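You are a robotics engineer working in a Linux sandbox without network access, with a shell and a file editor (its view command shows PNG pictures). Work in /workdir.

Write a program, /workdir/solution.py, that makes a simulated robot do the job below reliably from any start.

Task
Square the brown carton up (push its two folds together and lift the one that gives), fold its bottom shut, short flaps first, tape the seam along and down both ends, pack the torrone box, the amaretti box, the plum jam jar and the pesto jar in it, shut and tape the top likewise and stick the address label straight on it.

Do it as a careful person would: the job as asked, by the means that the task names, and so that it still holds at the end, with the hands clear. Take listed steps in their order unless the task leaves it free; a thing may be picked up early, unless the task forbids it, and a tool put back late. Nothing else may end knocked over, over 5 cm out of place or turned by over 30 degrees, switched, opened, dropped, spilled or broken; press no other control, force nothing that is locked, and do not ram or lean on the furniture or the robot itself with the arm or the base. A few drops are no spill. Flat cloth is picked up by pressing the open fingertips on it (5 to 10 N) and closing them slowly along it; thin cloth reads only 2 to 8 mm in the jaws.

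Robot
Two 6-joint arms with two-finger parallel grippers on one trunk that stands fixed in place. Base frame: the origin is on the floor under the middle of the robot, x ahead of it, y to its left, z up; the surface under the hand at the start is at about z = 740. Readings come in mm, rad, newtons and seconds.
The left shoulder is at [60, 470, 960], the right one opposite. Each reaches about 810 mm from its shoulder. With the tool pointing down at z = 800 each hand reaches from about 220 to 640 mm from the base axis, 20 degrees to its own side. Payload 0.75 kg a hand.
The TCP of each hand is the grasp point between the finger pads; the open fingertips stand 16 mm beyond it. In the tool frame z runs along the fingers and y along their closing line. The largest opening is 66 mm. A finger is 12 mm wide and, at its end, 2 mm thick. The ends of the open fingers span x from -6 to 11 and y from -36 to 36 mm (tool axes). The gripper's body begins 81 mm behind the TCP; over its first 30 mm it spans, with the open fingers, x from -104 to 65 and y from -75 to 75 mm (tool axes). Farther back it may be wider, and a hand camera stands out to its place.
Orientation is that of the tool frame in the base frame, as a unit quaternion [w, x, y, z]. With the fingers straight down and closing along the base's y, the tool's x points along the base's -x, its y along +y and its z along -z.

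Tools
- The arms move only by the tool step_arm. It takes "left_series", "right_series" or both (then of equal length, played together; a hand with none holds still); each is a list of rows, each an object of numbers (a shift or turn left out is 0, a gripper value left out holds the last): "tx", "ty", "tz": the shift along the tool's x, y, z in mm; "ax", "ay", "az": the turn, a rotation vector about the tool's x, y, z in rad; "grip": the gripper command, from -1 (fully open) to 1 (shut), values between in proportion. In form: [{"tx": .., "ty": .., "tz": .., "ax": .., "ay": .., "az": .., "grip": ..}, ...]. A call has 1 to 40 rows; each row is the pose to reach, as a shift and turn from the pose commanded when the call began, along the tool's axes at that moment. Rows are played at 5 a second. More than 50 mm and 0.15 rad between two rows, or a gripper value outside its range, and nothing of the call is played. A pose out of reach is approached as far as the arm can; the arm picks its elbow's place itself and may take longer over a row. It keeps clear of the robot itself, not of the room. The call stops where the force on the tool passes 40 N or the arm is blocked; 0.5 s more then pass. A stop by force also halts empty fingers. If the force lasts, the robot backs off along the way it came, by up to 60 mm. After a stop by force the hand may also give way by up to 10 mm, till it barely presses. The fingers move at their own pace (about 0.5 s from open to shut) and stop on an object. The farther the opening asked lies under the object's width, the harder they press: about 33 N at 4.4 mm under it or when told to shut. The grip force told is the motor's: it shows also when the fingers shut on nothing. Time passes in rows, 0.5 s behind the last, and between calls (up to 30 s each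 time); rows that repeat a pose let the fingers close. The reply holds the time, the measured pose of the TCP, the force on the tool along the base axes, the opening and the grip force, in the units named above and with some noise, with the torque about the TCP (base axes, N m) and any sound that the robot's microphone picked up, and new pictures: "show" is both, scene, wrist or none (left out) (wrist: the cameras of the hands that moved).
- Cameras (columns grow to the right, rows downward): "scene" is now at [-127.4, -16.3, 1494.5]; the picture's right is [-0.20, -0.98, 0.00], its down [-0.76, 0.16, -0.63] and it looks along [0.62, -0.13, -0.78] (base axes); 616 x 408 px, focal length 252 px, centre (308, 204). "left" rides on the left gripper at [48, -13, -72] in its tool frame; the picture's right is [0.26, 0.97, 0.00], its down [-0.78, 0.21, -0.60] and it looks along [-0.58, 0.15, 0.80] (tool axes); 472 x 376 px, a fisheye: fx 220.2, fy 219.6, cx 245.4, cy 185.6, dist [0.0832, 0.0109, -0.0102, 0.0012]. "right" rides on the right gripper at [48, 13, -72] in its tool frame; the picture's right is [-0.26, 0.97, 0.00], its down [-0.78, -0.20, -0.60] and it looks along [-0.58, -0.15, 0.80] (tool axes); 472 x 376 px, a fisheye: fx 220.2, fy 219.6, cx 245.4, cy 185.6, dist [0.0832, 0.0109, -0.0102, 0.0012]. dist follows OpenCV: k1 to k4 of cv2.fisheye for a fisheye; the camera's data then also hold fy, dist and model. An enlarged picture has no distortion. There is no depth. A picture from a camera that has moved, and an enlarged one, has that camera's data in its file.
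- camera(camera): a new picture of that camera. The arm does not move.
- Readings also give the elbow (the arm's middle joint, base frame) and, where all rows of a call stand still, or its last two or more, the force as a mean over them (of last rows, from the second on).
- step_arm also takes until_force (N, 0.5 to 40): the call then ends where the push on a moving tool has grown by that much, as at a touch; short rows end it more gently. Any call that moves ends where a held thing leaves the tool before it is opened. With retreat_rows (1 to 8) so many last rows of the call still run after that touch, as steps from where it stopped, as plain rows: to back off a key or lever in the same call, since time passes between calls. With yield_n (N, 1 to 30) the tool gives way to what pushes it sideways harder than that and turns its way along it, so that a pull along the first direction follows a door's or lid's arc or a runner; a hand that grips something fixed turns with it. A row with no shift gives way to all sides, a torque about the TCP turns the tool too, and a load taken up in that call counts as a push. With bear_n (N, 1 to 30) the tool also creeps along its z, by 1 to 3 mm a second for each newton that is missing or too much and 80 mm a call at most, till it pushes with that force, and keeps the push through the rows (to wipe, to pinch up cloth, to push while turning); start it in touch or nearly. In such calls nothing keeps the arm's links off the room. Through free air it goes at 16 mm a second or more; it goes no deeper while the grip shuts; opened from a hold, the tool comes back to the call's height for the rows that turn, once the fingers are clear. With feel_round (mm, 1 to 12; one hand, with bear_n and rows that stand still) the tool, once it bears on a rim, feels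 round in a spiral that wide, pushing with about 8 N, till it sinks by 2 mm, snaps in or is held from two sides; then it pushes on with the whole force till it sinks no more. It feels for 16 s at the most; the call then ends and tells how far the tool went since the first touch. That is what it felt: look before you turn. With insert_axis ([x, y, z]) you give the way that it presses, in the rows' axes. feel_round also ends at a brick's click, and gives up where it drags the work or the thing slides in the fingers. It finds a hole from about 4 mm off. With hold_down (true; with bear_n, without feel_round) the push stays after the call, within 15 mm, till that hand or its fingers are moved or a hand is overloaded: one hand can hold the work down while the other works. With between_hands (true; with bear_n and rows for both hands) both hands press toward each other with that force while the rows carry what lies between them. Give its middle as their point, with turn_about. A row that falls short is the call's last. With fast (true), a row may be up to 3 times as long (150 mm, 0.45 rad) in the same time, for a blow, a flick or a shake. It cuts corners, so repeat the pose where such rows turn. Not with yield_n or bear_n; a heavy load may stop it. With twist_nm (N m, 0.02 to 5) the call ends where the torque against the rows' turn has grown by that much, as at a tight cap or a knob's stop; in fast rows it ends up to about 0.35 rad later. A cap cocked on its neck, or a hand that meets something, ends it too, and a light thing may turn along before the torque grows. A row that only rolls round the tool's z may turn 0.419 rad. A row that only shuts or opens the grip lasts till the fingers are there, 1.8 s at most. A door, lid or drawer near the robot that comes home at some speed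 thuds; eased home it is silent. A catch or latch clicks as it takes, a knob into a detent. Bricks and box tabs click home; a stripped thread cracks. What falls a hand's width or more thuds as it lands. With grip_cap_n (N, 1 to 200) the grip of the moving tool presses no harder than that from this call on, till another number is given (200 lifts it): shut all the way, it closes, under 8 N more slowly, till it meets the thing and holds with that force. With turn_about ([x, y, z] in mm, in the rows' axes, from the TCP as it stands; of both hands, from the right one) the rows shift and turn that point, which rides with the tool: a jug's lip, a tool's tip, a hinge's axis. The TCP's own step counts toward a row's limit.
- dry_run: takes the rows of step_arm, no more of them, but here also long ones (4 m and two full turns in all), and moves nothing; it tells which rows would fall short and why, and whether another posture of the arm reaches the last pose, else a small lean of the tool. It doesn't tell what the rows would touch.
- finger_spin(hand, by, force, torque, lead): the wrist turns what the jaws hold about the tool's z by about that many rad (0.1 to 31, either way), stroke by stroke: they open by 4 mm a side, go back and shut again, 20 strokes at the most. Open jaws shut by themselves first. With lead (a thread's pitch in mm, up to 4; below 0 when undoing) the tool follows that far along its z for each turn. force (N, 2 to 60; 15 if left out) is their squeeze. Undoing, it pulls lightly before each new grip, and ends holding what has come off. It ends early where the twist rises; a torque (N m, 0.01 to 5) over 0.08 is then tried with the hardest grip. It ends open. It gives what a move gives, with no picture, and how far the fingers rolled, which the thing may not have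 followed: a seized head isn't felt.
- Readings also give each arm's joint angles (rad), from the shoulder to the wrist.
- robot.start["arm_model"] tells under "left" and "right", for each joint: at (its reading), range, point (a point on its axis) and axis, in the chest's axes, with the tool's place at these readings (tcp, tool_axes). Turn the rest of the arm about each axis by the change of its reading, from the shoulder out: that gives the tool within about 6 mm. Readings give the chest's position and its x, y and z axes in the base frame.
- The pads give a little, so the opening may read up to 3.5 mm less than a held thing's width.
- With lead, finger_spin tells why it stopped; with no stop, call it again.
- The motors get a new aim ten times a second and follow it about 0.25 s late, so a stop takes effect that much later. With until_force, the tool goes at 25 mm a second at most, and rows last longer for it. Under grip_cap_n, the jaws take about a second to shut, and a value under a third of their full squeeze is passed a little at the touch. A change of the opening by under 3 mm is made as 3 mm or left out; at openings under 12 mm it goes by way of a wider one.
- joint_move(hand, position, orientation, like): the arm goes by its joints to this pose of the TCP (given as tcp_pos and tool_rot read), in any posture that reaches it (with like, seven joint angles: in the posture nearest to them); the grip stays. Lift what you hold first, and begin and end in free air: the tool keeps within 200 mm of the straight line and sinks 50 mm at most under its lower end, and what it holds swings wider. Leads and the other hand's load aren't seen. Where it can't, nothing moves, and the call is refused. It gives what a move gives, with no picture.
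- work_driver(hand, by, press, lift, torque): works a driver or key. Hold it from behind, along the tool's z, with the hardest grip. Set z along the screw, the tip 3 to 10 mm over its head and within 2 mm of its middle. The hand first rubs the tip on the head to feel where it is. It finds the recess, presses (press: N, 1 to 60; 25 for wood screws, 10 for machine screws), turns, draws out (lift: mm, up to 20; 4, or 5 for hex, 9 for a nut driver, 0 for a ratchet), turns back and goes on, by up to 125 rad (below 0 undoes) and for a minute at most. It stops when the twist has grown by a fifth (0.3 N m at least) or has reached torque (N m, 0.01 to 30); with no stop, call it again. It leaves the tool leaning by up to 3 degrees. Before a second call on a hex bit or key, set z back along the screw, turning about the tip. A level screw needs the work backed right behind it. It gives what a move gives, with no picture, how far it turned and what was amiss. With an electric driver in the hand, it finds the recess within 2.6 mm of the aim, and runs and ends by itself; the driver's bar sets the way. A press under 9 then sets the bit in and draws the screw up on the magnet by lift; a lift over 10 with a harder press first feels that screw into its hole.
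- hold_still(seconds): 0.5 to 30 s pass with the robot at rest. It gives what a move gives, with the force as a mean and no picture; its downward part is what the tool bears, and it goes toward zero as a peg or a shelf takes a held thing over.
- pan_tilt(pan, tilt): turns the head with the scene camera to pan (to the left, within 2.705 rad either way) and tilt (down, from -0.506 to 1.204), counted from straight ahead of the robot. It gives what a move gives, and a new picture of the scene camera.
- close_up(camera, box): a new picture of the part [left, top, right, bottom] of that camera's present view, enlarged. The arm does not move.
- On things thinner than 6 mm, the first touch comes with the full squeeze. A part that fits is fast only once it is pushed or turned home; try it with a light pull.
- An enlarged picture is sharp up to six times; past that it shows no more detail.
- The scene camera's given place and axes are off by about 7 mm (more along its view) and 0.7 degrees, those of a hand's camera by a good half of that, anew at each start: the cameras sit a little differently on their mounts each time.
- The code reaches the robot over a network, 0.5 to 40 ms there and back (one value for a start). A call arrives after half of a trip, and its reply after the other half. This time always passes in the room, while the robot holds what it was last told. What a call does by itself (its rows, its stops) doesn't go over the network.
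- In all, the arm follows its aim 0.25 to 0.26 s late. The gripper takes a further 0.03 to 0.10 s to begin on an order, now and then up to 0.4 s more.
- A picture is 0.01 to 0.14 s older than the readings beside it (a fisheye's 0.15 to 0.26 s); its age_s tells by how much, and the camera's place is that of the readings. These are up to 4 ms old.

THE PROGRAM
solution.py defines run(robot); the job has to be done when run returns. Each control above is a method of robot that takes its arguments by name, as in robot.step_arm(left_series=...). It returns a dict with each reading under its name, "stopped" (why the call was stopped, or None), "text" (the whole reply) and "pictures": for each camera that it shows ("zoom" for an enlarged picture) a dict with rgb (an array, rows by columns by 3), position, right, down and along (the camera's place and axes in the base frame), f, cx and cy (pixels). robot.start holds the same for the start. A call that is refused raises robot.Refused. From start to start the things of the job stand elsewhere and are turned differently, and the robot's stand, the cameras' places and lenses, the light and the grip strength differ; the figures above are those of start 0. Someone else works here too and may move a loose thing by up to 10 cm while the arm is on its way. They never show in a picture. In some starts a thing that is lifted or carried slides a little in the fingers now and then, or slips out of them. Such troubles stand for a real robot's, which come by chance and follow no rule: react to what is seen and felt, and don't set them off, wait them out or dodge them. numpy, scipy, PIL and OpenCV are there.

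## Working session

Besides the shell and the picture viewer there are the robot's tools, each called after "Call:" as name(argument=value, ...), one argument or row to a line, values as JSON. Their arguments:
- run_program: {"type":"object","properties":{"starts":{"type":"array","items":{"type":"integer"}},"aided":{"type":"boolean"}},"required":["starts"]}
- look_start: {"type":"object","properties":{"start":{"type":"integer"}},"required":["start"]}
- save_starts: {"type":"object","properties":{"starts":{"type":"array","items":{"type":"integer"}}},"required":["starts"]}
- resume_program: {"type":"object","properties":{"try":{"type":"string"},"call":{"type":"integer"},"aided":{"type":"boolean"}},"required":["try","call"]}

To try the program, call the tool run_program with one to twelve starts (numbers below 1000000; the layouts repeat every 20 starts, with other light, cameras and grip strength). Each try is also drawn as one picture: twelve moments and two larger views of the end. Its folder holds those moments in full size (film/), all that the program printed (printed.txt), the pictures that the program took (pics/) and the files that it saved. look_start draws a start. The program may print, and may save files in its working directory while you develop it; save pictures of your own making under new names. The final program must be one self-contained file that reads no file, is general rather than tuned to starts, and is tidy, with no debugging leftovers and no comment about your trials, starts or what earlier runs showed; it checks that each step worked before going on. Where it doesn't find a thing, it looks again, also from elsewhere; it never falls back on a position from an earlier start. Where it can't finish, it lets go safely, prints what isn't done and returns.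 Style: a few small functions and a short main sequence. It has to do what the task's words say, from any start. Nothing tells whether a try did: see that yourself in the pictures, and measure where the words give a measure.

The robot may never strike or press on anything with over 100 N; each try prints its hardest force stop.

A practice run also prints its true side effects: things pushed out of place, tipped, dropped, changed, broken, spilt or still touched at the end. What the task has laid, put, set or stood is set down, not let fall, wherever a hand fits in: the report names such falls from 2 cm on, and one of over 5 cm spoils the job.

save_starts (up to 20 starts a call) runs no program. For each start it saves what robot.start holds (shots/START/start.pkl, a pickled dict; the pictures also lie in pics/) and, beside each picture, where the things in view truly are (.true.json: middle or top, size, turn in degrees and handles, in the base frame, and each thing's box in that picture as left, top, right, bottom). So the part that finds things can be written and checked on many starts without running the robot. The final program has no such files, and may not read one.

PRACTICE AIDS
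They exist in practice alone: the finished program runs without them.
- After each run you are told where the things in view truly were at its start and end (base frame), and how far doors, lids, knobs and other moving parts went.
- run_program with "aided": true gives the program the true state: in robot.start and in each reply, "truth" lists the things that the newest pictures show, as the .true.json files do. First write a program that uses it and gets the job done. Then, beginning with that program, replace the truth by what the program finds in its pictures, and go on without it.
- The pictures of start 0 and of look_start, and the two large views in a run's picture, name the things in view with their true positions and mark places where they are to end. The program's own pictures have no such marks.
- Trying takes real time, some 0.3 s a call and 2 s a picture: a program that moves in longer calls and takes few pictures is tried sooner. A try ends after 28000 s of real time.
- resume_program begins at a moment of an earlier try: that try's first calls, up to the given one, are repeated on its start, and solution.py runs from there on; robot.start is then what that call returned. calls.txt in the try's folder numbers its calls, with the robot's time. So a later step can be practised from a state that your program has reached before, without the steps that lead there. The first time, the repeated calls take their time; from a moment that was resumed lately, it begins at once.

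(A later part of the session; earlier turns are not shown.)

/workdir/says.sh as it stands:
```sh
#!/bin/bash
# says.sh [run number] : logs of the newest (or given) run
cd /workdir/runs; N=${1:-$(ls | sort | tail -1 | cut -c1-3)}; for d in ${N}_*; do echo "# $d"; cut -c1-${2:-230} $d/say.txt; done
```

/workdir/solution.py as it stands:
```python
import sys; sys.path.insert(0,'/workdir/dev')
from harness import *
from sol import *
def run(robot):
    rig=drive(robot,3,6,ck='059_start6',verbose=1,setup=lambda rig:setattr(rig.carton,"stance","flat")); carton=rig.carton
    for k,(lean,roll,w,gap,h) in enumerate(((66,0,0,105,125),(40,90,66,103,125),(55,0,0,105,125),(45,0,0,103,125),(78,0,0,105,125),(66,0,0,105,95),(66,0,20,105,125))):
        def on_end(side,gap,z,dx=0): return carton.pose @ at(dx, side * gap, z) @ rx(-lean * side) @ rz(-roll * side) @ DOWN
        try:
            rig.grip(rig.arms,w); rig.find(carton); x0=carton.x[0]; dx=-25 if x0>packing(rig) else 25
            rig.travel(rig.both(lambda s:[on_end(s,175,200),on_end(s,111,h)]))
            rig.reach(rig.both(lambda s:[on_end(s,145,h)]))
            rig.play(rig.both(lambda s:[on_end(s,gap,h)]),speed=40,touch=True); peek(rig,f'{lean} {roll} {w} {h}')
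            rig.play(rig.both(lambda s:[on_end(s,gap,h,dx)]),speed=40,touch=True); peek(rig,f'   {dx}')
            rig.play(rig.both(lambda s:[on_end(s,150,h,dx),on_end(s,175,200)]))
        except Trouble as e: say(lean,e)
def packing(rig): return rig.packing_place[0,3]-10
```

Call:
resume_program(
  try="059_start6",
  call=228,
  aided=true,
)

```text
start 6: the program ran to its end; ended at 329 s after 103 calls; force stops 0; side effects: none; picture: runs/068_start6/film.png
truly, at the start (base frame, mm): brown carton middle [372.0, -134.0, 742.0], turned -99.0 degrees; torrone box middle [318.0, 86.0, 755.0], turned -98.0 degrees; brown carton inside top [323.0, -126.0, 823.0], turned -99.0 degrees; amaretti box middle [368.0, 254.0, 758.0], turned 61.0 degrees; plum jam jar middle [399.0, 83.0, 770.0], turned -1.0 degrees; pesto jar middle [232.0, 165.0, 770.0], turned -177.0 degrees; address label middle [506.0, 173.0, 815.0], turned -90.0 degrees; brown carton left wall middle [377.0, -99.0, 748.0], turned to 2.0 degrees (shut 90.0, open 0.0); brown carton left bottom flap middle [286.0, -85.0, 748.0], turned to 0.0 degrees (shut 90.0, open 0.0); brown carton front bottom flap middle [277.0, -119.0, 742.0], turned to 0.0 degrees (shut 90.0, open 0.0); brown carton left top flap middle [469.0, -113.0, 748.0], turned to 0.0 degrees (shut 90.0, open 0.0); label feeder middle [532.0, 173.0, 777.0], turned -90.0 degrees; brown carton front top flap middle [467.0, -148.0, 742.0], turned to 0.0 degrees (shut 90.0, open 0.0); brown carton back wall middle [348.0, -292.0, 751.0], turned to 178.0 degrees (shut 90.0, open 0.0); brown carton back bottom flap middle [253.0, -277.0, 751.0], turned to 0.0 degrees (shut 90.0, open 0.0); brown carton back top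 flap middle [443.0, -306.0, 751.0], turned to 0.0 degrees (shut 90.0, open 0.0)
truly, at the end (base frame, mm): brown carton middle [334.0, -178.0, 742.0], turned -90.0 degrees; torrone box middle [587.0, 442.0, 755.0], turned -180.0 degrees; brown carton inside top [284.0, -178.0, 823.0], turned -90.0 degrees; amaretti box middle [427.0, 442.0, 758.0], turned 3.0 degrees; plum jam jar middle [585.0, 352.0, 770.0], turned -1.0 degrees; pesto jar middle [302.0, 443.0, 770.0], turned -172.0 degrees; address label middle [506.0, 173.0, 815.0], turned -90.0 degrees; brown carton back wall middle [334.0, -338.0, 751.0], turned to 178.0 degrees (shut 90.0, open 0.0); brown carton back top flap middle [430.0, -338.0, 751.0], turned to 0.0 degrees (shut 90.0, open 0.0); brown carton back bottom flap middle [237.0, -337.0, 751.0], turned to 0.0 degrees (shut 90.0, open 0.0); brown carton left wall middle [334.0, -143.0, 748.0], turned to 2.0 degrees (shut 90.0, open 0.0); brown carton left top flap middle [427.0, -143.0, 748.0], turned to 0.0 degrees (shut 90.0, open 0.0); brown carton left bottom flap middle [242.0, -142.0, 748.0], turned to 0.0 degrees (shut 90.0, open 0.0); brown carton front top flap middle [430.0, -178.0, 742.0], turned to 0.0 degrees (shut 90.0, open 0.0); brown carton front bottom flap middle [238.0, -177.0, 742.0], turned to 0.0 degrees (shut 90.0, open 0.0); red tape gun middle [465.0, -558.0, 769.0], turned 15.0 degrees
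truly, parts that move: brown carton left wall turns from 90 (shut) to 0 (open) degrees: 2 at the start, 2 to 2 on the way, 2 at the end; brown carton left bottom flap turns from 90 (shut) to 0 (open) degrees: 0 at the start, 0 to 0 on the way, 0 at the end; brown carton front bottom flap turns from 90 (shut) to 0 (open) degrees: 0 at the start, 0 to 0 on the way, 0 at the end; brown carton left top flap turns from 90 (shut) to 0 (open) degrees: 0 at the start, 0 to 0 on the way, 0 at the end; brown carton front top flap turns from 90 (shut) to 0 (open) degrees: 0 at the start, 0 to 0 on the way, 0 at the end; brown carton back wall turns from 90 (shut) to 0 (open) degrees: 178 at the start, 178 to 178 on the way, 178 at the end; brown carton back bottom flap turns from 90 (shut) to 0 (open) degrees: 0 at the start, 0 to 0 on the way, 0 at the end; brown carton back top flap turns from 90 (shut) to 0 (open) degrees: 0 at the start, 0 to 0 on the way, 0 at the end
```

```bash
cd /workdir; ./says.sh | awk '/== 6/{f=1} !f || /\*/ || !/head carton/'
```

```text
# 068_start6
FAIL 3 Trouble('the right fold does not give') call 246 @square_up:1155 pop_open:1104 check:24
   249 head carton 0.94 [329 -177 0 2 -0 0 -0 -0] err[-5 -0 0] k178
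 * 257 66 0 0 125 C [334 -178 742 0]  l[329 -72 865]F[-3 6 2] r[329 -281 866]F[3 -1 -4]
 * 259    -25 C [334 -178 742 0]  l[303 -74 865]F[5 -6 -5] r[304 -281 866]F[3 0 -4]
   262 head carton 0.99 [329 -177 -0 2 -0 0 -0 -0] err[-5 1 -0] k178
 * 269 40 90 66 125 C [334 -178 742 0]  l[328 -75 864]F[-5 8 2] r[329 -280 862]F[-4 -2 1]
 * 271    -25 C [334 -178 742 0]  l[304 -76 863]F[6 -8 -2] r[305 -281 864]F[5 0 -2]
   274 head carton 0.99 [329 -178 -0 2 -0 0 -0 -0] err[-5 0 -0] k178
 * 283 55 0 0 125 C [334 -178 742 0]  l[328 -72 865]F[-4 6 2] r[328 -282 865]F[2 -1 -3]
 * 285    -25 C [334 -178 742 0]  l[304 -72 865]F[5 -6 -3] r[305 -282 865]F[5 -1 -3]
   288 head carton 0.99 [329 -177 -0 2 -0 0 -0 -0] err[-5 1 -0] k178
 * 294 45 0 0 125 C [334 -178 742 0]  l[331 -76 866]F[-4 7 2] r[329 -280 863]F[-4 -2 1]
 * 296    -25 C [334 -178 742 0]  l[305 -77 867]F[6 -7 -2] r[305 -279 865]F[6 1 -2]
   299 head carton 0.99 [329 -177 -0 2 -0 0 -0 -0] err[-5 1 -0] k178
 * 306 78 0 0 125 C [334 -178 742 0]  l[328 -71 863]F[-4 6 4] r[328 -281 865]F[4 -2 -4]
 * 308    -25 C [334 -178 742 0]  l[304 -72 864]F[4 -6 -6] r[303 -281 865]F[3 0 -4]
   311 head carton 0.99 [329 -177 -0 2 -0 0 -0 -0] err[-5 1 -0] k178
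 * 318 66 0 0 95 C [334 -178 742 0]  l[329 -72 834]F[-5 6 3] r[332 -283 836]F[4 -0 -4]
 * 320    -25 C [334 -178 742 0]  l[304 -73 835]F[5 -5 -4] r[306 -282 835]F[4 0 -6]
   323 head carton 0.99 [329 -178 -0 2 -0 0 -0 -0] err[-5 0 -0] k178
 * 328 66 0 20 125 C [334 -178 742 0]  l[330 -74 865]F[-4 6 3] r[331 -283 865]F[4 -1 -3]
 * 330    -25 C [334 -178 742 0]  l[306 -75 867]F[5 -6 -4] r[306 -283 865]F[4 -0 -4]
```

```bash
cd /workdir; ls; wc -l src/*.py; cat go.sh build.sh says.sh
```

```text
build.sh
dev
go.sh
kin.sh
last.sh
mont.py
pics
runs
says.sh
shots
solution.py
src
start0
state
v
  143 src/p1.py
  175 src/p2.py
  215 src/p3.py
  187 src/p4.py
  216 src/p5.py
  100 src/p6.py
  262 src/p7.py
  181 src/p8.py
  234 src/p9.py
 1713 total
#!/bin/bash
# go.sh 'args of drive' : builds and sets the dev wrapper
cd /workdir; ./build.sh; printf "import sys; sys.path.insert(0,'/workdir/dev')\nfrom harness import *\ndef run(robot): drive(robot,$1)\n" > solution.py
#!/bin/bash
cd /workdir; cat src/p*.py > dev/sol.py; python3 -m py_compile dev/sol.py
#!/bin/bash
# says.sh [run number] : logs of the newest (or given) run
cd /workdir/runs; N=${1:-$(ls | sort | tail -1 | cut -c1-3)}; for d in ${N}_*; do echo "# $d"; cut -c1-${2:-230} $d/say.txt; done
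```

```bash
cd /workdir; cat src/p7*.py
```

```text
# ---------------------------------------------------------------------------------------------- making up the carton

def haul(rig, hand_at, goal):
    """Slides the carton to the goal with hands that press on it, and makes up for their lag."""
    way = [blend(rig.carton.pose, goal, share) for share in span(0, 1, 0.25)]
    rig.play(rig.both(lambda side: [hand_at(place, side) for place in way]), speed=70, turn=20, touch=True)
    lag = at(*np.mean([(arm.aim - arm.pose)[:2, 3] for arm in rig.arms], 0))
    rig.play({arm: [lag @ arm.aim] for arm in rig.arms}, speed=50, touch=True)
    rig.carton.put(goal)


def near_enough(pose, goal, shift=12, turn=4):
    return distance(pose, goal) < shift and abs(wrapped(yaw_of(pose) - yaw_of(goal))) < turn


def at_fold(pose, side, y, z, lean=None):
    """A hand with the edges of its fingertips at this point of the lying carton, leaning away from it."""
    return pose @ at(-5, y, z) @ rx(lean or (-30 if side > 0 else 35)) @ SIDEWAYS @ at(-5 * side)


def on_flat(place, side, z=0.0):
    """A hand that presses on the flat carton near one of its folds."""
    return at(*apply(place, (0, 165 * side - 80, z + 7.5 - side))) @ rz(15) @ rx(-35 * side) @ rz(-90 * side) @ DOWN


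def slide_flat(rig):
    """Slides the flat carton to where there is room to open it."""
    carton, goal = rig.carton, rig.opening_place
    rig.grip(rig.arms, 0)
    for _ in range(4):
        rig.find(carton)
        if near_enough(carton.pose, goal):
            return
        rig.travel(rig.both(lambda side: [on_flat(carton.pose, side, 60), on_flat(carton.pose, side), on_flat(goal, side)]))
        if rig.find(carton) < 15:
            rig.reach(rig.both(lambda side: [on_flat(carton.pose, side, 16)]))
            rig.play(rig.both(lambda side: [on_flat(carton.pose, side)]), speed=30, touch=True)
            haul(rig, on_flat, goal)
            rig.play({arm: [at(z=5) @ arm.pose, at(y=70 * arm.side, z=60) @ arm.pose] for arm in rig.arms})
    raise Trouble('the flat carton does not slide into place')


def pop_open(rig):
    """Pushes the two folds together and lifts the right one till the walls stand upright."""
    carton, left, right = rig.carton, rig.left, rig.right

    def arc(angle, radius=156):
        return at_fold(pose, -1, -111 - radius * np.cos(np.radians(angle)), 3.5 + radius * np.sin(np.radians(angle)))

    def beside(z):
        return rig.both(lambda side: [at_fold(pose, side, 124 if side > 0 else -285, z)])

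    slide_flat(rig)
    pose = carton.pose
    rig.grip(rig.arms, 56)
    rig.travel({left: beside(70)[left] + beside(5)[left], right: beside(70)[right] + [arc(0), arc(90)]})
    check(rig.find(carton) < 15, 'the carton was moved')
    pose = carton.pose
    rig.reach(beside(25))
    rig.play(beside(1), speed=30, touch=True)
    pose = at(z=right.pose[2, 3] - beside(5.5)[right][0][2, 3]) @ pose
    rig.play({right: [at_fold(pose, -1, -285, 14)]})
    rig.reach({right: [at_fold(pose, -1, -283, 9.5)]}, speed=20)
    carton.stance = 'lying'
    rig.play({left: [at_fold(carton.pose, 1, 110, 4)], right: [at_fold(pose, -1, -265, 9.5)]}, speed=20, touch=True)
    rig.play({right: [at_fold(pose, -1, y, z) for y, z in ((-260, 20), (-255, 35), (-245, 55), (-235, 75))]},
             speed=25, touch=True)
    check(-266 < apply(inv(pose) @ right.pose, (-5, 0, 0))[1] < -244, 'the right fold does not give')
    rig.play({left: [at_fold(carton.pose, 1, 117, 5)], right: [arc(35)]}, speed=50, touch=True)
    rig.play({right: [arc(angle) for angle in span(45, 88, 9)]}, speed=50, touch=True)
    rig.wait(6)
    rig.play({right: [arc(angle) for angle in (78, 68, 58)] + [arc(45, 165), arc(30, 200)]}, speed=80)
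    rig.play({left: [at_fold(pose, 1, 130, 15), at_fold(pose, 1, 190, 90)], right: [arc(28, 215), arc(35, 260)]})


def astride_corner(pose, angle, press):
    """A hand with one finger on the right wall, which stands at this angle, and the other pressing on the top."""
    lean, tilt = min(45, 90 - angle / 2), np.radians(angle)
    z = 7 + WIDTH * np.sin(tilt) - 36 * np.sin(np.radians(lean))
    y = -LENGTH / 2 - CARD / np.sin(tilt) - (z - CARD) / np.tan(tilt)
    return pose @ at(0, y, z - press) @ rx(lean) @ DOWN @ at(y=18)


def overbend(rig):
    """Bends the walls well past upright, so that they spring back no farther than that."""
    carton, left, right = rig.carton, rig.left, rig.right

    def stop(y, z):
        return at_fold(carton.pose, 1, y, z, -39)

    def sweep_over(first, last):
        return [astride_corner(carton.pose, angle, np.interp(angle, (75, 95, 115, 140), (-3, 12, 11, 4)))
                for angle in span(first, last, 8)]

    def beside(gap):
        return astride_corner(carton.pose, carton.x[3], -3) @ at(z=-gap) @ at(y=-4)

    rig.grip([left], 56)
    rig.grip([right], 36)
    rig.travel({left: [stop(180, 80), stop(117, 5)], right: [beside(90), *sweep_over(carton.x[3], 140)]})
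    check(rig.find(carton) < 15, 'the carton was moved')
    rig.reach({left: [stop(126, 12)], right: [beside(35)]})
    rig.play({left: [stop(115, 4)], right: [beside(0)]}, speed=40, touch=True)
    rig.play({right: sweep_over(carton.x[3], 99)}, speed=50, touch=True)
    rig.wait(8)
    rig.play({left: [stop(140, 18), stop(300, 170)]})
    rig.play({right: sweep_over(105, 140)}, speed=40, touch=True)
    rig.wait(6)
    rig.play({right: [astride_corner(carton.pose, angle, press) for angle, press in ((125, 0), (110, -6), (95, -45))]},
             speed=50)
    rig.play({right: [at(y=-170) @ right.pose]})


def square_up(rig):
    carton = rig.carton
    rig.find(carton)
    if carton.x[3] < 12:
        carton.stance, carton.x[3] = 'flat', 2
        pop_open(rig)
        rig.find(carton)
    check(carton.x[3] > 12, 'the carton stays flat')
    if carton.x[3] < 68:
        overbend(rig)
        rig.find(carton)
    check(carton.x[3] > 68, 'the walls fall back')


def clasp(axis, side, gap):
    """A level hand that presses on an end wall of the carton."""
    return axis @ axes((1, 0, 0), (0, 0, side), (0, -side, 0), (0, side * gap, 0))


def rolling(start, goal, angle, side):
    """The way of a hand that helps to lift the carton by its axis, roll it away from the robot and set it down."""
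    up, over = (at(z=TABLE + 195 - axis[2, 3]) @ axis for axis in (start, goal))
    carry = [start, *(up @ ry(turn) for turn in span(0, angle, 45)), over @ ry(angle), goal @ ry(angle)]
    return ([at(z=70) @ clasp(start, side, 175), clasp(start, side, 145)], [clasp(axis, side, 107) for axis in carry],
            [clasp(carry[-1], side, 145), at(z=70) @ clasp(carry[-1], side, 175)])


def roll_over(rig, start_of, goal, angle, width):
    rig.grip(rig.arms, width)
    rig.travel(rig.both(lambda side: sum(rolling(start_of(), goal, angle, side), [])))
    check(rig.find(rig.carton) < 15, 'the carton was moved')
    ways = rig.both(lambda side: rolling(start_of(), goal, angle, side))
    rig.reach({arm: way[0] for arm, way in ways.items()})
    rig.play({arm: way[1][:1] for arm, way in ways.items()}, speed=40, touch=True)
    check(distance(rig.left.pose, rig.right.pose) > 225, 'the hands do not hold the carton')
    rig.play({arm: way[1][1:] for arm, way in ways.items()}, speed=90, touch=True)
    rig.play({arm: way[2] for arm, way in ways.items()}, speed=90)


def stand_on_head(rig):
    """Stands the opened carton on its top flaps."""
    carton, place = rig.carton, rig.packing_place
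    roll_over(rig, lambda: carton.pose @ at(y=-80 * np.cos(np.radians(carton.x[3])), z=110), place @ at(27, 0, 134), 90, 66)
    carton.stance, carton.x[3] = 'inverted', 89
    carton.put(place)
    rig.find(carton)


def turning_goal(rig):
    return rig.packing_place @ at(z=82)


def turn_upright(rig):
    carton = rig.carton
    shift_carton(rig, rig.packing_place)
    roll_over(rig, lambda: carton.pose @ at(z=110), turning_goal(rig), 180, 32)
    carton.stance, carton.x[3:] = 'upright', (90, 0, 0, 0, 0)
    carton.put(rig.packing_place)
    rig.find(carton)


def shift_carton(rig, goal):
    """Takes the standing carton between both hands to another place."""
    carton, height = rig.carton, 125 if rig.carton.stance == 'inverted' else 88

    def on_end(place, side, gap=107, z=0.0):
        return place @ at(0, side * gap, height + z) @ rx(-66 * side) @ DOWN

    for _ in range(4):
        rig.find(carton)
        if near_enough(carton.pose, goal, 14, 5):
            return
        rig.grip(rig.arms, 0)
        rig.travel(rig.both(lambda side: [on_end(carton.pose, side, 175, 60), on_end(carton.pose, side), on_end(goal, side)]))
        if rig.find(carton) < 15:
            rig.reach(rig.both(lambda side: [on_end(carton.pose, side, 145)]))
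            rig.play(rig.both(lambda side: [on_end(carton.pose, side)]), speed=40, touch=True)
            haul(rig, on_end, goal)
            rig.play(rig.both(lambda side: [on_end(goal, side, 145), on_end(goal, side, 175, 60)]), speed=90)
    raise Trouble('the carton does not slide into place')


def at_flap(carton, wall, angle, radius, off, turn):
    """A hand turned so, its tip this far off the outside of a flap; beside the edge of one that stands outward."""
    _, height, frame = carton.walls(carton.x)[wall]
    edge = frame @ at(z=height) @ rx(-angle) @ at(z=FLAP) @ rx(min(angle, 0) if off > 0 else 0)
    return at(*apply(edge, (0, -off, radius - FLAP))) @ rz(carton.x[2]) @ turn @ DOWN


def astride_short(carton, side, angle, off):
    """An open hand astride an end wall, with its inner finger on the short flap."""
    lean = np.interp(angle, (0, 90, 135, 160), (32, 25, 22, 12))
    return at_flap(carton, LEFT if side > 0 else RIGHT, angle, 46, off, rx(-side * lean)) @ at(y=side * 34)


def at_short(carton, side, angle, off):
    return at_flap(carton, LEFT if side > 0 else RIGHT, angle, 60, off, rx(-side * 12))


def at_long(carton, side, angle, off):
    """The left hand works the near flap and the right hand the far one, so that their pushes cancel."""
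    if side > 0:
        return at_flap(carton, NEAR, angle, 62, off, ry(-19) @ rx(-np.interp(angle, (-20, 50), (12, 35))))
    return at_flap(carton, FAR, angle, 62, off, ry(4) @ rx(40))


def bend(rig, hand_at, walls, end, off, rest):
    """Bends two opposite flaps together to the angle end, and keeps them there till their creases have set."""
    carton, way = rig.carton, np.sign(off)

    def paths(side):
        begin = way * min(way * carton.x[4:][walls]) - way * 5
        first, last = hand_at(carton, side, begin, off + way * 14), hand_at(carton, side, rest - way * 25, off + way * 10)
        return ([at(y=side * 70, z=65) @ first, at(y=side * 20, z=35) @ first, first],
                [hand_at(carton, side, angle, off) for angle in span(begin, end, 15)],
                [hand_at(carton, side, angle, off + way * 3) for angle in span(end, rest - way * 25, 15)[1:]]
                + [at(z=45) @ last, at(y=side * 130, z=80) @ last])

    rig.travel(rig.both(lambda side: sum(paths(side), [])))
    check(rig.find(carton) < 15, 'the carton was moved')
    ways = rig.both(paths)
    rig.reach({arm: way[0] for arm, way in ways.items()})
    rig.play({arm: way[1] for arm, way in ways.items()}, speed=60, touch=True)
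    rig.wait(13)
    rig.play({arm: way[2] for arm, way in ways.items()}, speed=100)
    carton.x[4:][walls] = rest
    rig.find(carton)


def fold_short_flaps(rig):
    rig.grip(rig.arms, 66)
    bend(rig, astride_short, [LEFT, RIGHT], 166, 2.75, 94)
    check(min(rig.carton.x[4:][[LEFT, RIGHT]]) > 80, 'the short flaps spring back')


def fold_long_flaps(rig):
    rig.grip(rig.arms, 0)
    bend(rig, at_long, [NEAR, FAR], 102, 5, 52)
    check(min(rig.carton.x[4:][[NEAR, FAR]]) > 38, 'the long flaps spring back')


def spread_flaps(rig):
    """Bends the top flaps outward, so that a hand can reach into the carton."""
    rig.grip(rig.arms, 0)
    bend(rig, at_long, [NEAR, FAR], -112, -5, -58)
    bend(rig, at_short, [LEFT, RIGHT], -112, -4, -58)
    check(max(rig.carton.x[4:]) < -40, 'the top flaps do not stay open')
```

```bash
cd /workdir; cat src/p1.py src/p2.py
```

```text
"""Makes up a carton, packs it, tapes it shut and labels it.

Lengths are in mm and angles in degrees, except joint angles (rad). Poses are 4 x 4 matrices; the pose of a hand
is that of the point between its fingertips.
"""
from collections import namedtuple
from functools import cache, cached_property
from itertools import pairwise, product

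import cv2
import numpy as np
from numpy.linalg import inv, norm
from scipy.spatial.transform import Rotation

TABLE = 740.0


class Trouble(Exception):
    """A step did not come out as it should."""


def check(ok, what):
    if not ok:
        raise Trouble(what)


# ------------------------------------------------------------------------------------------------------ geometry

Part = namedtuple('Part', 'pose half sides')


def vec(*values):
    return np.array(values, float)


def unit(v):
    return v / norm(v, axis=-1, keepdims=True)


def at(x=0.0, y=0.0, z=0.0):
    return vec([1, 0, 0, x], [0, 1, 0, y], [0, 0, 1, z], [0, 0, 0, 1])


def turned(x=0.0, y=0.0, z=0.0):
    """The turn by this rotation vector."""
    pose = np.eye(4)
    pose[:3, :3] = cv2.Rodrigues(np.radians(vec(x, y, z)))[0]
    return pose


def rx(angle):
    return turned(x=angle)


def ry(angle):
    return turned(y=angle)


def rz(angle):
    return turned(z=angle)


def axes(x, y, z, origin=(0, 0, 0)):
    pose = at(*origin)
    pose[:3, :3] = Rotation.from_matrix(np.c_[x, y, z]).as_matrix()
    return pose


def spot(x, y, yaw=0.0):
    """A pose on the table."""
    return at(x, y, TABLE) @ rz(yaw)


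def yaw_of(pose):
    return np.degrees(np.arctan2(pose[1, 0], pose[0, 0]))


def apply(pose, points):
    return np.asarray(points, float) @ pose[:3, :3].T + pose[:3, 3]


def difference(a, b):
    """Shift and turn from pose a to pose b, along the base axes."""
    return b[:3, 3] - a[:3, 3], np.degrees(cv2.Rodrigues(b[:3, :3] @ a[:3, :3].T)[0].ravel())


def distance(a, b):
    return norm(a[:3, 3] - b[:3, 3])


def blend(a, b, share):
    shift, turn = difference(a, b)
    pose = turned(*turn * share) @ a
    pose[:3, 3] = a[:3, 3] + shift * share
    return pose


def subdivide(paths, step, angle):
    """Cuts paths of equally many poses into common steps of at most this length and angle."""
    steps = [[] for _ in paths]
    for legs in zip(*map(pairwise, paths)):
        count = 1 + int(max(max(norm(s) / step, norm(t) / angle) for s, t in (difference(*leg) for leg in legs)))
        for poses, leg in zip(steps, legs):
            poses += [blend(*leg, (i + 1) / count) for i in range(count)]
    return steps


def wrapped(angle, period=360.0):
    return (angle + period / 2) % period - period / 2


def block(pose, x, y, z, sides=4):
    """A box over these ranges of the pose's axes; with many sides, a cylinder along z."""
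    ranges = vec(x, y, z)
    return Part(pose @ at(*ranges.mean(1)), np.ptp(ranges, axis=1) / 2, sides)


def disc(pose, radius, z):
    return block(pose, (-radius, radius), (-radius, radius), z, 24)


def grid(*values):
    return vec(*product(*values))


def span(low, high, step):
    return np.linspace(low, high, 1 + int(np.ceil(abs(high - low) / step)))


def gaps(points, parts):
    """Distance of each point from the nearest part, below zero inside it."""
    nearest = np.full(len(points), np.inf)
    for pose, half, sides in parts:
        local = np.abs((points - pose[:3, 3]) @ pose[:3, :3])
        beyond = local - half if sides == 4 else np.c_[norm(local[:, :2], axis=1), local[:, 2]] - half[1:]
        nearest = np.minimum(nearest, norm(np.maximum(beyond, 0), axis=1) + np.minimum(beyond.max(1), 0))
    return nearest


def corners(parts):
    return np.concatenate([apply(pose, grid(*[(-1, 1)] * 3) * half) for pose, half, _ in parts])


# ---------------------------------------------------------------------------------------------------------- arms

JOINTS = [0, 1, 3, 4, 5, 6]
TIP = at(3, 0, 16)
DOWN = ry(180)
SIDEWAYS = rz(90) @ DOWN
SAG = vec(0, -1.88, -2, -13, -10, 0) / 1000
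FRICTION = vec(4.3, 4.2, 2, 3, 3, 7.3) / 1000
LOAD_FRICTION = vec(0, 0.85, 1.3, 0, 0, 0) / 1000
TABLE_TOP = block(at(), (150, 900), (-1100, 700), (600, TABLE))
TRUNK = block(at(), (-300, 172), (-800, 800), (600, 838))
Plan = namedtuple('Plan', 'tcps aim command heading')


@cache
def hand_points(width):
    """Points on the outside of the hand at this opening, from the fingertips."""
    fingers = [(x, side * (width / 2 + y), -back) for back in span(0, 86, 9) for side in (-1, 1)
               for x in (-5 - min(0.35 * back, 25), 5 + min(0.004 * back ** 2, 20))
               for y in (0.096 * back, 2 + min(0.42 * back, 25))]
    rail = grid((-21, 15), span(-76, 76, 19), (-116, -88))
    cameras = np.r_[grid((37, 57), (-23, 23), (-106, -86)), grid((-115, -89, -63), (-22, 0, 22), (-159, -135, -111))]
    return np.r_[fingers, rail, cameras, grid((-33, 27), (-28, 28), span(-236, -116, 24))]


def rows_from(origin, poses):
    moves = (difference(at(), inv(origin) @ pose) for pose in poses)
    return [dict(zip(('tx', 'ty', 'tz', 'ax', 'ay', 'az'), np.r_[shift, np.radians(turn)].tolist()))
            for shift, turn in moves]


class Arm:
    """Kinematics of one arm, with its calibration and with the give of its soft joints."""

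    def __init__(self, name, start):
        model, chest = start['arm_model'][name], vec(*start['chest position'])
        self.name, self.side = name, 1 if name == 'left' else -1
        self.zero, self.range = vec(*model['at'])[JOINTS], vec(*model['range'])[JOINTS]
        self.points, self.axes = vec(*model['point'])[JOINTS] + chest, unit(vec(*model['axis'])[JOINTS])
        self.tip = axes(*model['tool_axes'], chest + model['tcp']) @ TIP
        self.errors = np.zeros(17)
        self.held, self.load, self.mass = None, np.zeros((0, 3)), 0.0
        self.read(start)
        self.command = self.q + self.lead(self.q, 0)
        self.note_free()

    def read(self, reply):
        self.q = vec(*reply[self.name + '_joint angles'])[JOINTS]
        self.width = reply[self.name + '_gripper_width']

    def chain(self, q):
        """Pose of the hand by the plain model, and a point and the direction of each joint's axis."""
        pose, points, directions = np.eye(4), [], []
        for point, axis, angle in zip(self.points, self.axes, q - self.zero):
            points.append(pose[:3, :3] @ point + pose[:3, 3])
            directions.append(pose[:3, :3] @ axis)
            joint = np.eye(4)
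            joint[:3, :3] = cv2.Rodrigues(axis * angle)[0]
            joint[:3, 3] = point - joint[:3, :3] @ point
            pose = pose @ joint
        return pose @ self.tip, vec(*points), vec(*directions)

    def mount(self, errors):
        return at(*self.points[0] + errors[6:9]) @ turned(*errors[9:11]) @ at(*-self.points[0])

    def true_pose(self, q, errors):
        """errors: six joint offsets, shift and tilt of the arm's mount, shift and turn of its camera."""
        return self.mount(errors) @ self.chain(q + np.radians(errors[:6]))[0]

    def camera_fix(self, q, errors):
        """What takes the told place of the hand's camera to its true place."""
        lens = at(45, 0, -88)
        return self.true_pose(q, errors) @ lens @ at(*errors[11:14]) @ turned(*errors[14:]) @ inv(
            self.chain(q)[0] @ lens)

    @property
    def pose(self):
        return self.true_pose(self.q, self.errors)

    def joints_for(self, pose, q):
        """Joint angles near q that give this pose, whatever their limits; None where it is out of reach."""
        goal, offsets = inv(self.mount(self.errors)) @ pose, np.radians(self.errors[:6])
        q = q + offsets
        for _ in range(40):
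            now, points, directions = self.chain(q)
            shift, turn = difference(now, goal)
            miss = np.r_[shift, 200 * np.radians(turn)]
            if norm(miss) < 0.05:
                break
            slopes = np.c_[np.cross(directions, now[:3, 3] - points), 200 * directions]
            step = np.linalg.solve(slopes @ slopes.T + 25 * np.eye(6), slopes @ miss)
            q = q + step * min(1, 0.4 / np.abs(step).max())
        return q - offsets if norm(miss) < 1.5 else None

    def slack(self, q):
        return np.minimum(q - self.range[:, 0], self.range[:, 1] - q).min(-1)

    def follow(self, poses, q):
        """Joint angles along the poses from q on; None where the arm cannot follow."""
        track = []
        for pose in poses:
            q = self.joints_for(pose, q)
            if q is None or self.slack(q) < 0.02:
                return None
            track.append(q)
        return vec(*track)

    def postures(self, pose):
        """The joint angles that give this pose: with the wrist bent one way or the other."""
        x, y, z = apply(pose, (0, 0, -216)) - self.points[1]
        for roll, bend in product((0, 1.5, -1.5), (1.2, -1.2)) if norm((x, y, z)) < 610 else ():
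            q = self.joints_for(pose, vec(np.arctan2(y, x) * self.axes[0, 2], 0.2, 1.7, roll, bend, 0))
            if q is not None and self.slack(q * (1, 1, 1, 0, 0, 0)) > 0.02:
                flipped = q * (1, 1, 1, 1, -1, 1) + (0, 0, 0, np.pi, 0, np.pi)
                return [q for q in wrapped(vec(q, flipped), 2 * np.pi) if self.slack(q) > 0.02]
        return []

    def track(self, path):
        """Joint angles along the path, in the posture that follows it most easily; None where none does."""
        def effort(track):
            strain = 30 * max(0, 0.25 - self.slack(track).min()) + 20 * max(0, 0.3 - np.abs(track[:, 4]).min())
            return strain + np.abs(track[0] - self.q).sum() / 2

        poses = subdivide([[path[0], *path]], 40, 12)[0]
        tracks = [self.follow(poses, q) for q in self.postures(path[0])]
        return min((track for track in tracks if track is not None), key=effort, default=None)

    def lead(self, q, heading):
        """How far the command must lead the joints against gravity, and against friction when heading either way."""
        pose, points, directions = self.chain(q)
        torque = np.zeros(6)
        for centre, count, mass in ((points[2], 2, 1.2), (points[4], 4, 1.0), (apply(pose, (-18, 0, -126)), 6, 0.8),
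                                    (apply(pose, self.load.sum(0) / max(len(self.load), 1)), 6, self.mass)):
            torque[:count] -= mass * 9.81e-3 * np.cross(directions[:count], centre - points[:count])[:, 2]
        return SAG * torque + heading * (FRICTION + LOAD_FRICTION * np.abs(torque))

    def plan(self, poses):
        """The commands for the TCP that lead the hand through the poses, from its present command on."""
        q = self.q if self.aim is None else self.joints_for(self.aim, self.q)
        track = None if q is None else self.follow(poses, q)
        check(track is not None, f'the {self.name} arm cannot follow its path')
        heading, commands = self.heading, [self.command]
        for before, after in pairwise([q, *track]):
            heading = np.clip(heading + (after - before) / 0.002, -1, 1)
            commands.append(after + self.lead(after, heading))
        return Plan([self.tcp(command) for command in commands], poses[-1], commands[-1], heading)

    def tcp(self, q):
        return self.chain(q)[0] @ inv(TIP)

    def note_free(self):
        """The hand touches nothing, so its command lies within the joints' friction of where it is."""
        low, high = self.lead(self.q, -1), self.lead(self.q, 1)
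        lead = np.clip(self.command - self.q, low, high)
        self.command, self.heading, self.aim = self.q + lead, (2 * lead - low - high) / (high - low), None

    def body(self, q):
        """Points on the arm, and the thickness round each."""
        joints = self.chain(q)[1]
        links = np.r_[np.linspace(joints[1], joints[2], 8)[4:], np.linspace(joints[2], joints[4], 8)]
        hand = apply(self.true_pose(q, self.errors), np.r_[hand_points(round(self.width)), self.load])
        return np.r_[links, hand], np.r_[np.full(len(links), 34), np.zeros(len(hand))]

    def parts(self):
        """The arm as it stands, in boxes."""
        _, joints, (_, across, *_) = self.chain(self.q)
        pose, w = self.pose, self.width / 2
        links = [block(axes(across, np.cross(unit(b - a), across), unit(b - a), a), (-32, 32), (-32, 32),
                       (-25, norm(b - a) + 25)) for a, b in (joints[[1, 2]], joints[[2, 4]])]
        fingers = [block(pose, x, side * vec(w, w + y), z) for side in (-1, 1) for x, y, z in (
            ((-13, 8), 12, (-22, 0)), ((-22, 15), 22, (-48, -22)), ((-30, 25), 28, (-88, -48)))]
        return [*links, *fingers, block(pose, (-21, 15), (-76, 76), (-116, -88)),
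                block(pose, (-115, 27), (-24, 24), (-160, -111)), block(pose, (-35, 30), (-35, 35), (-240, -116))]
```

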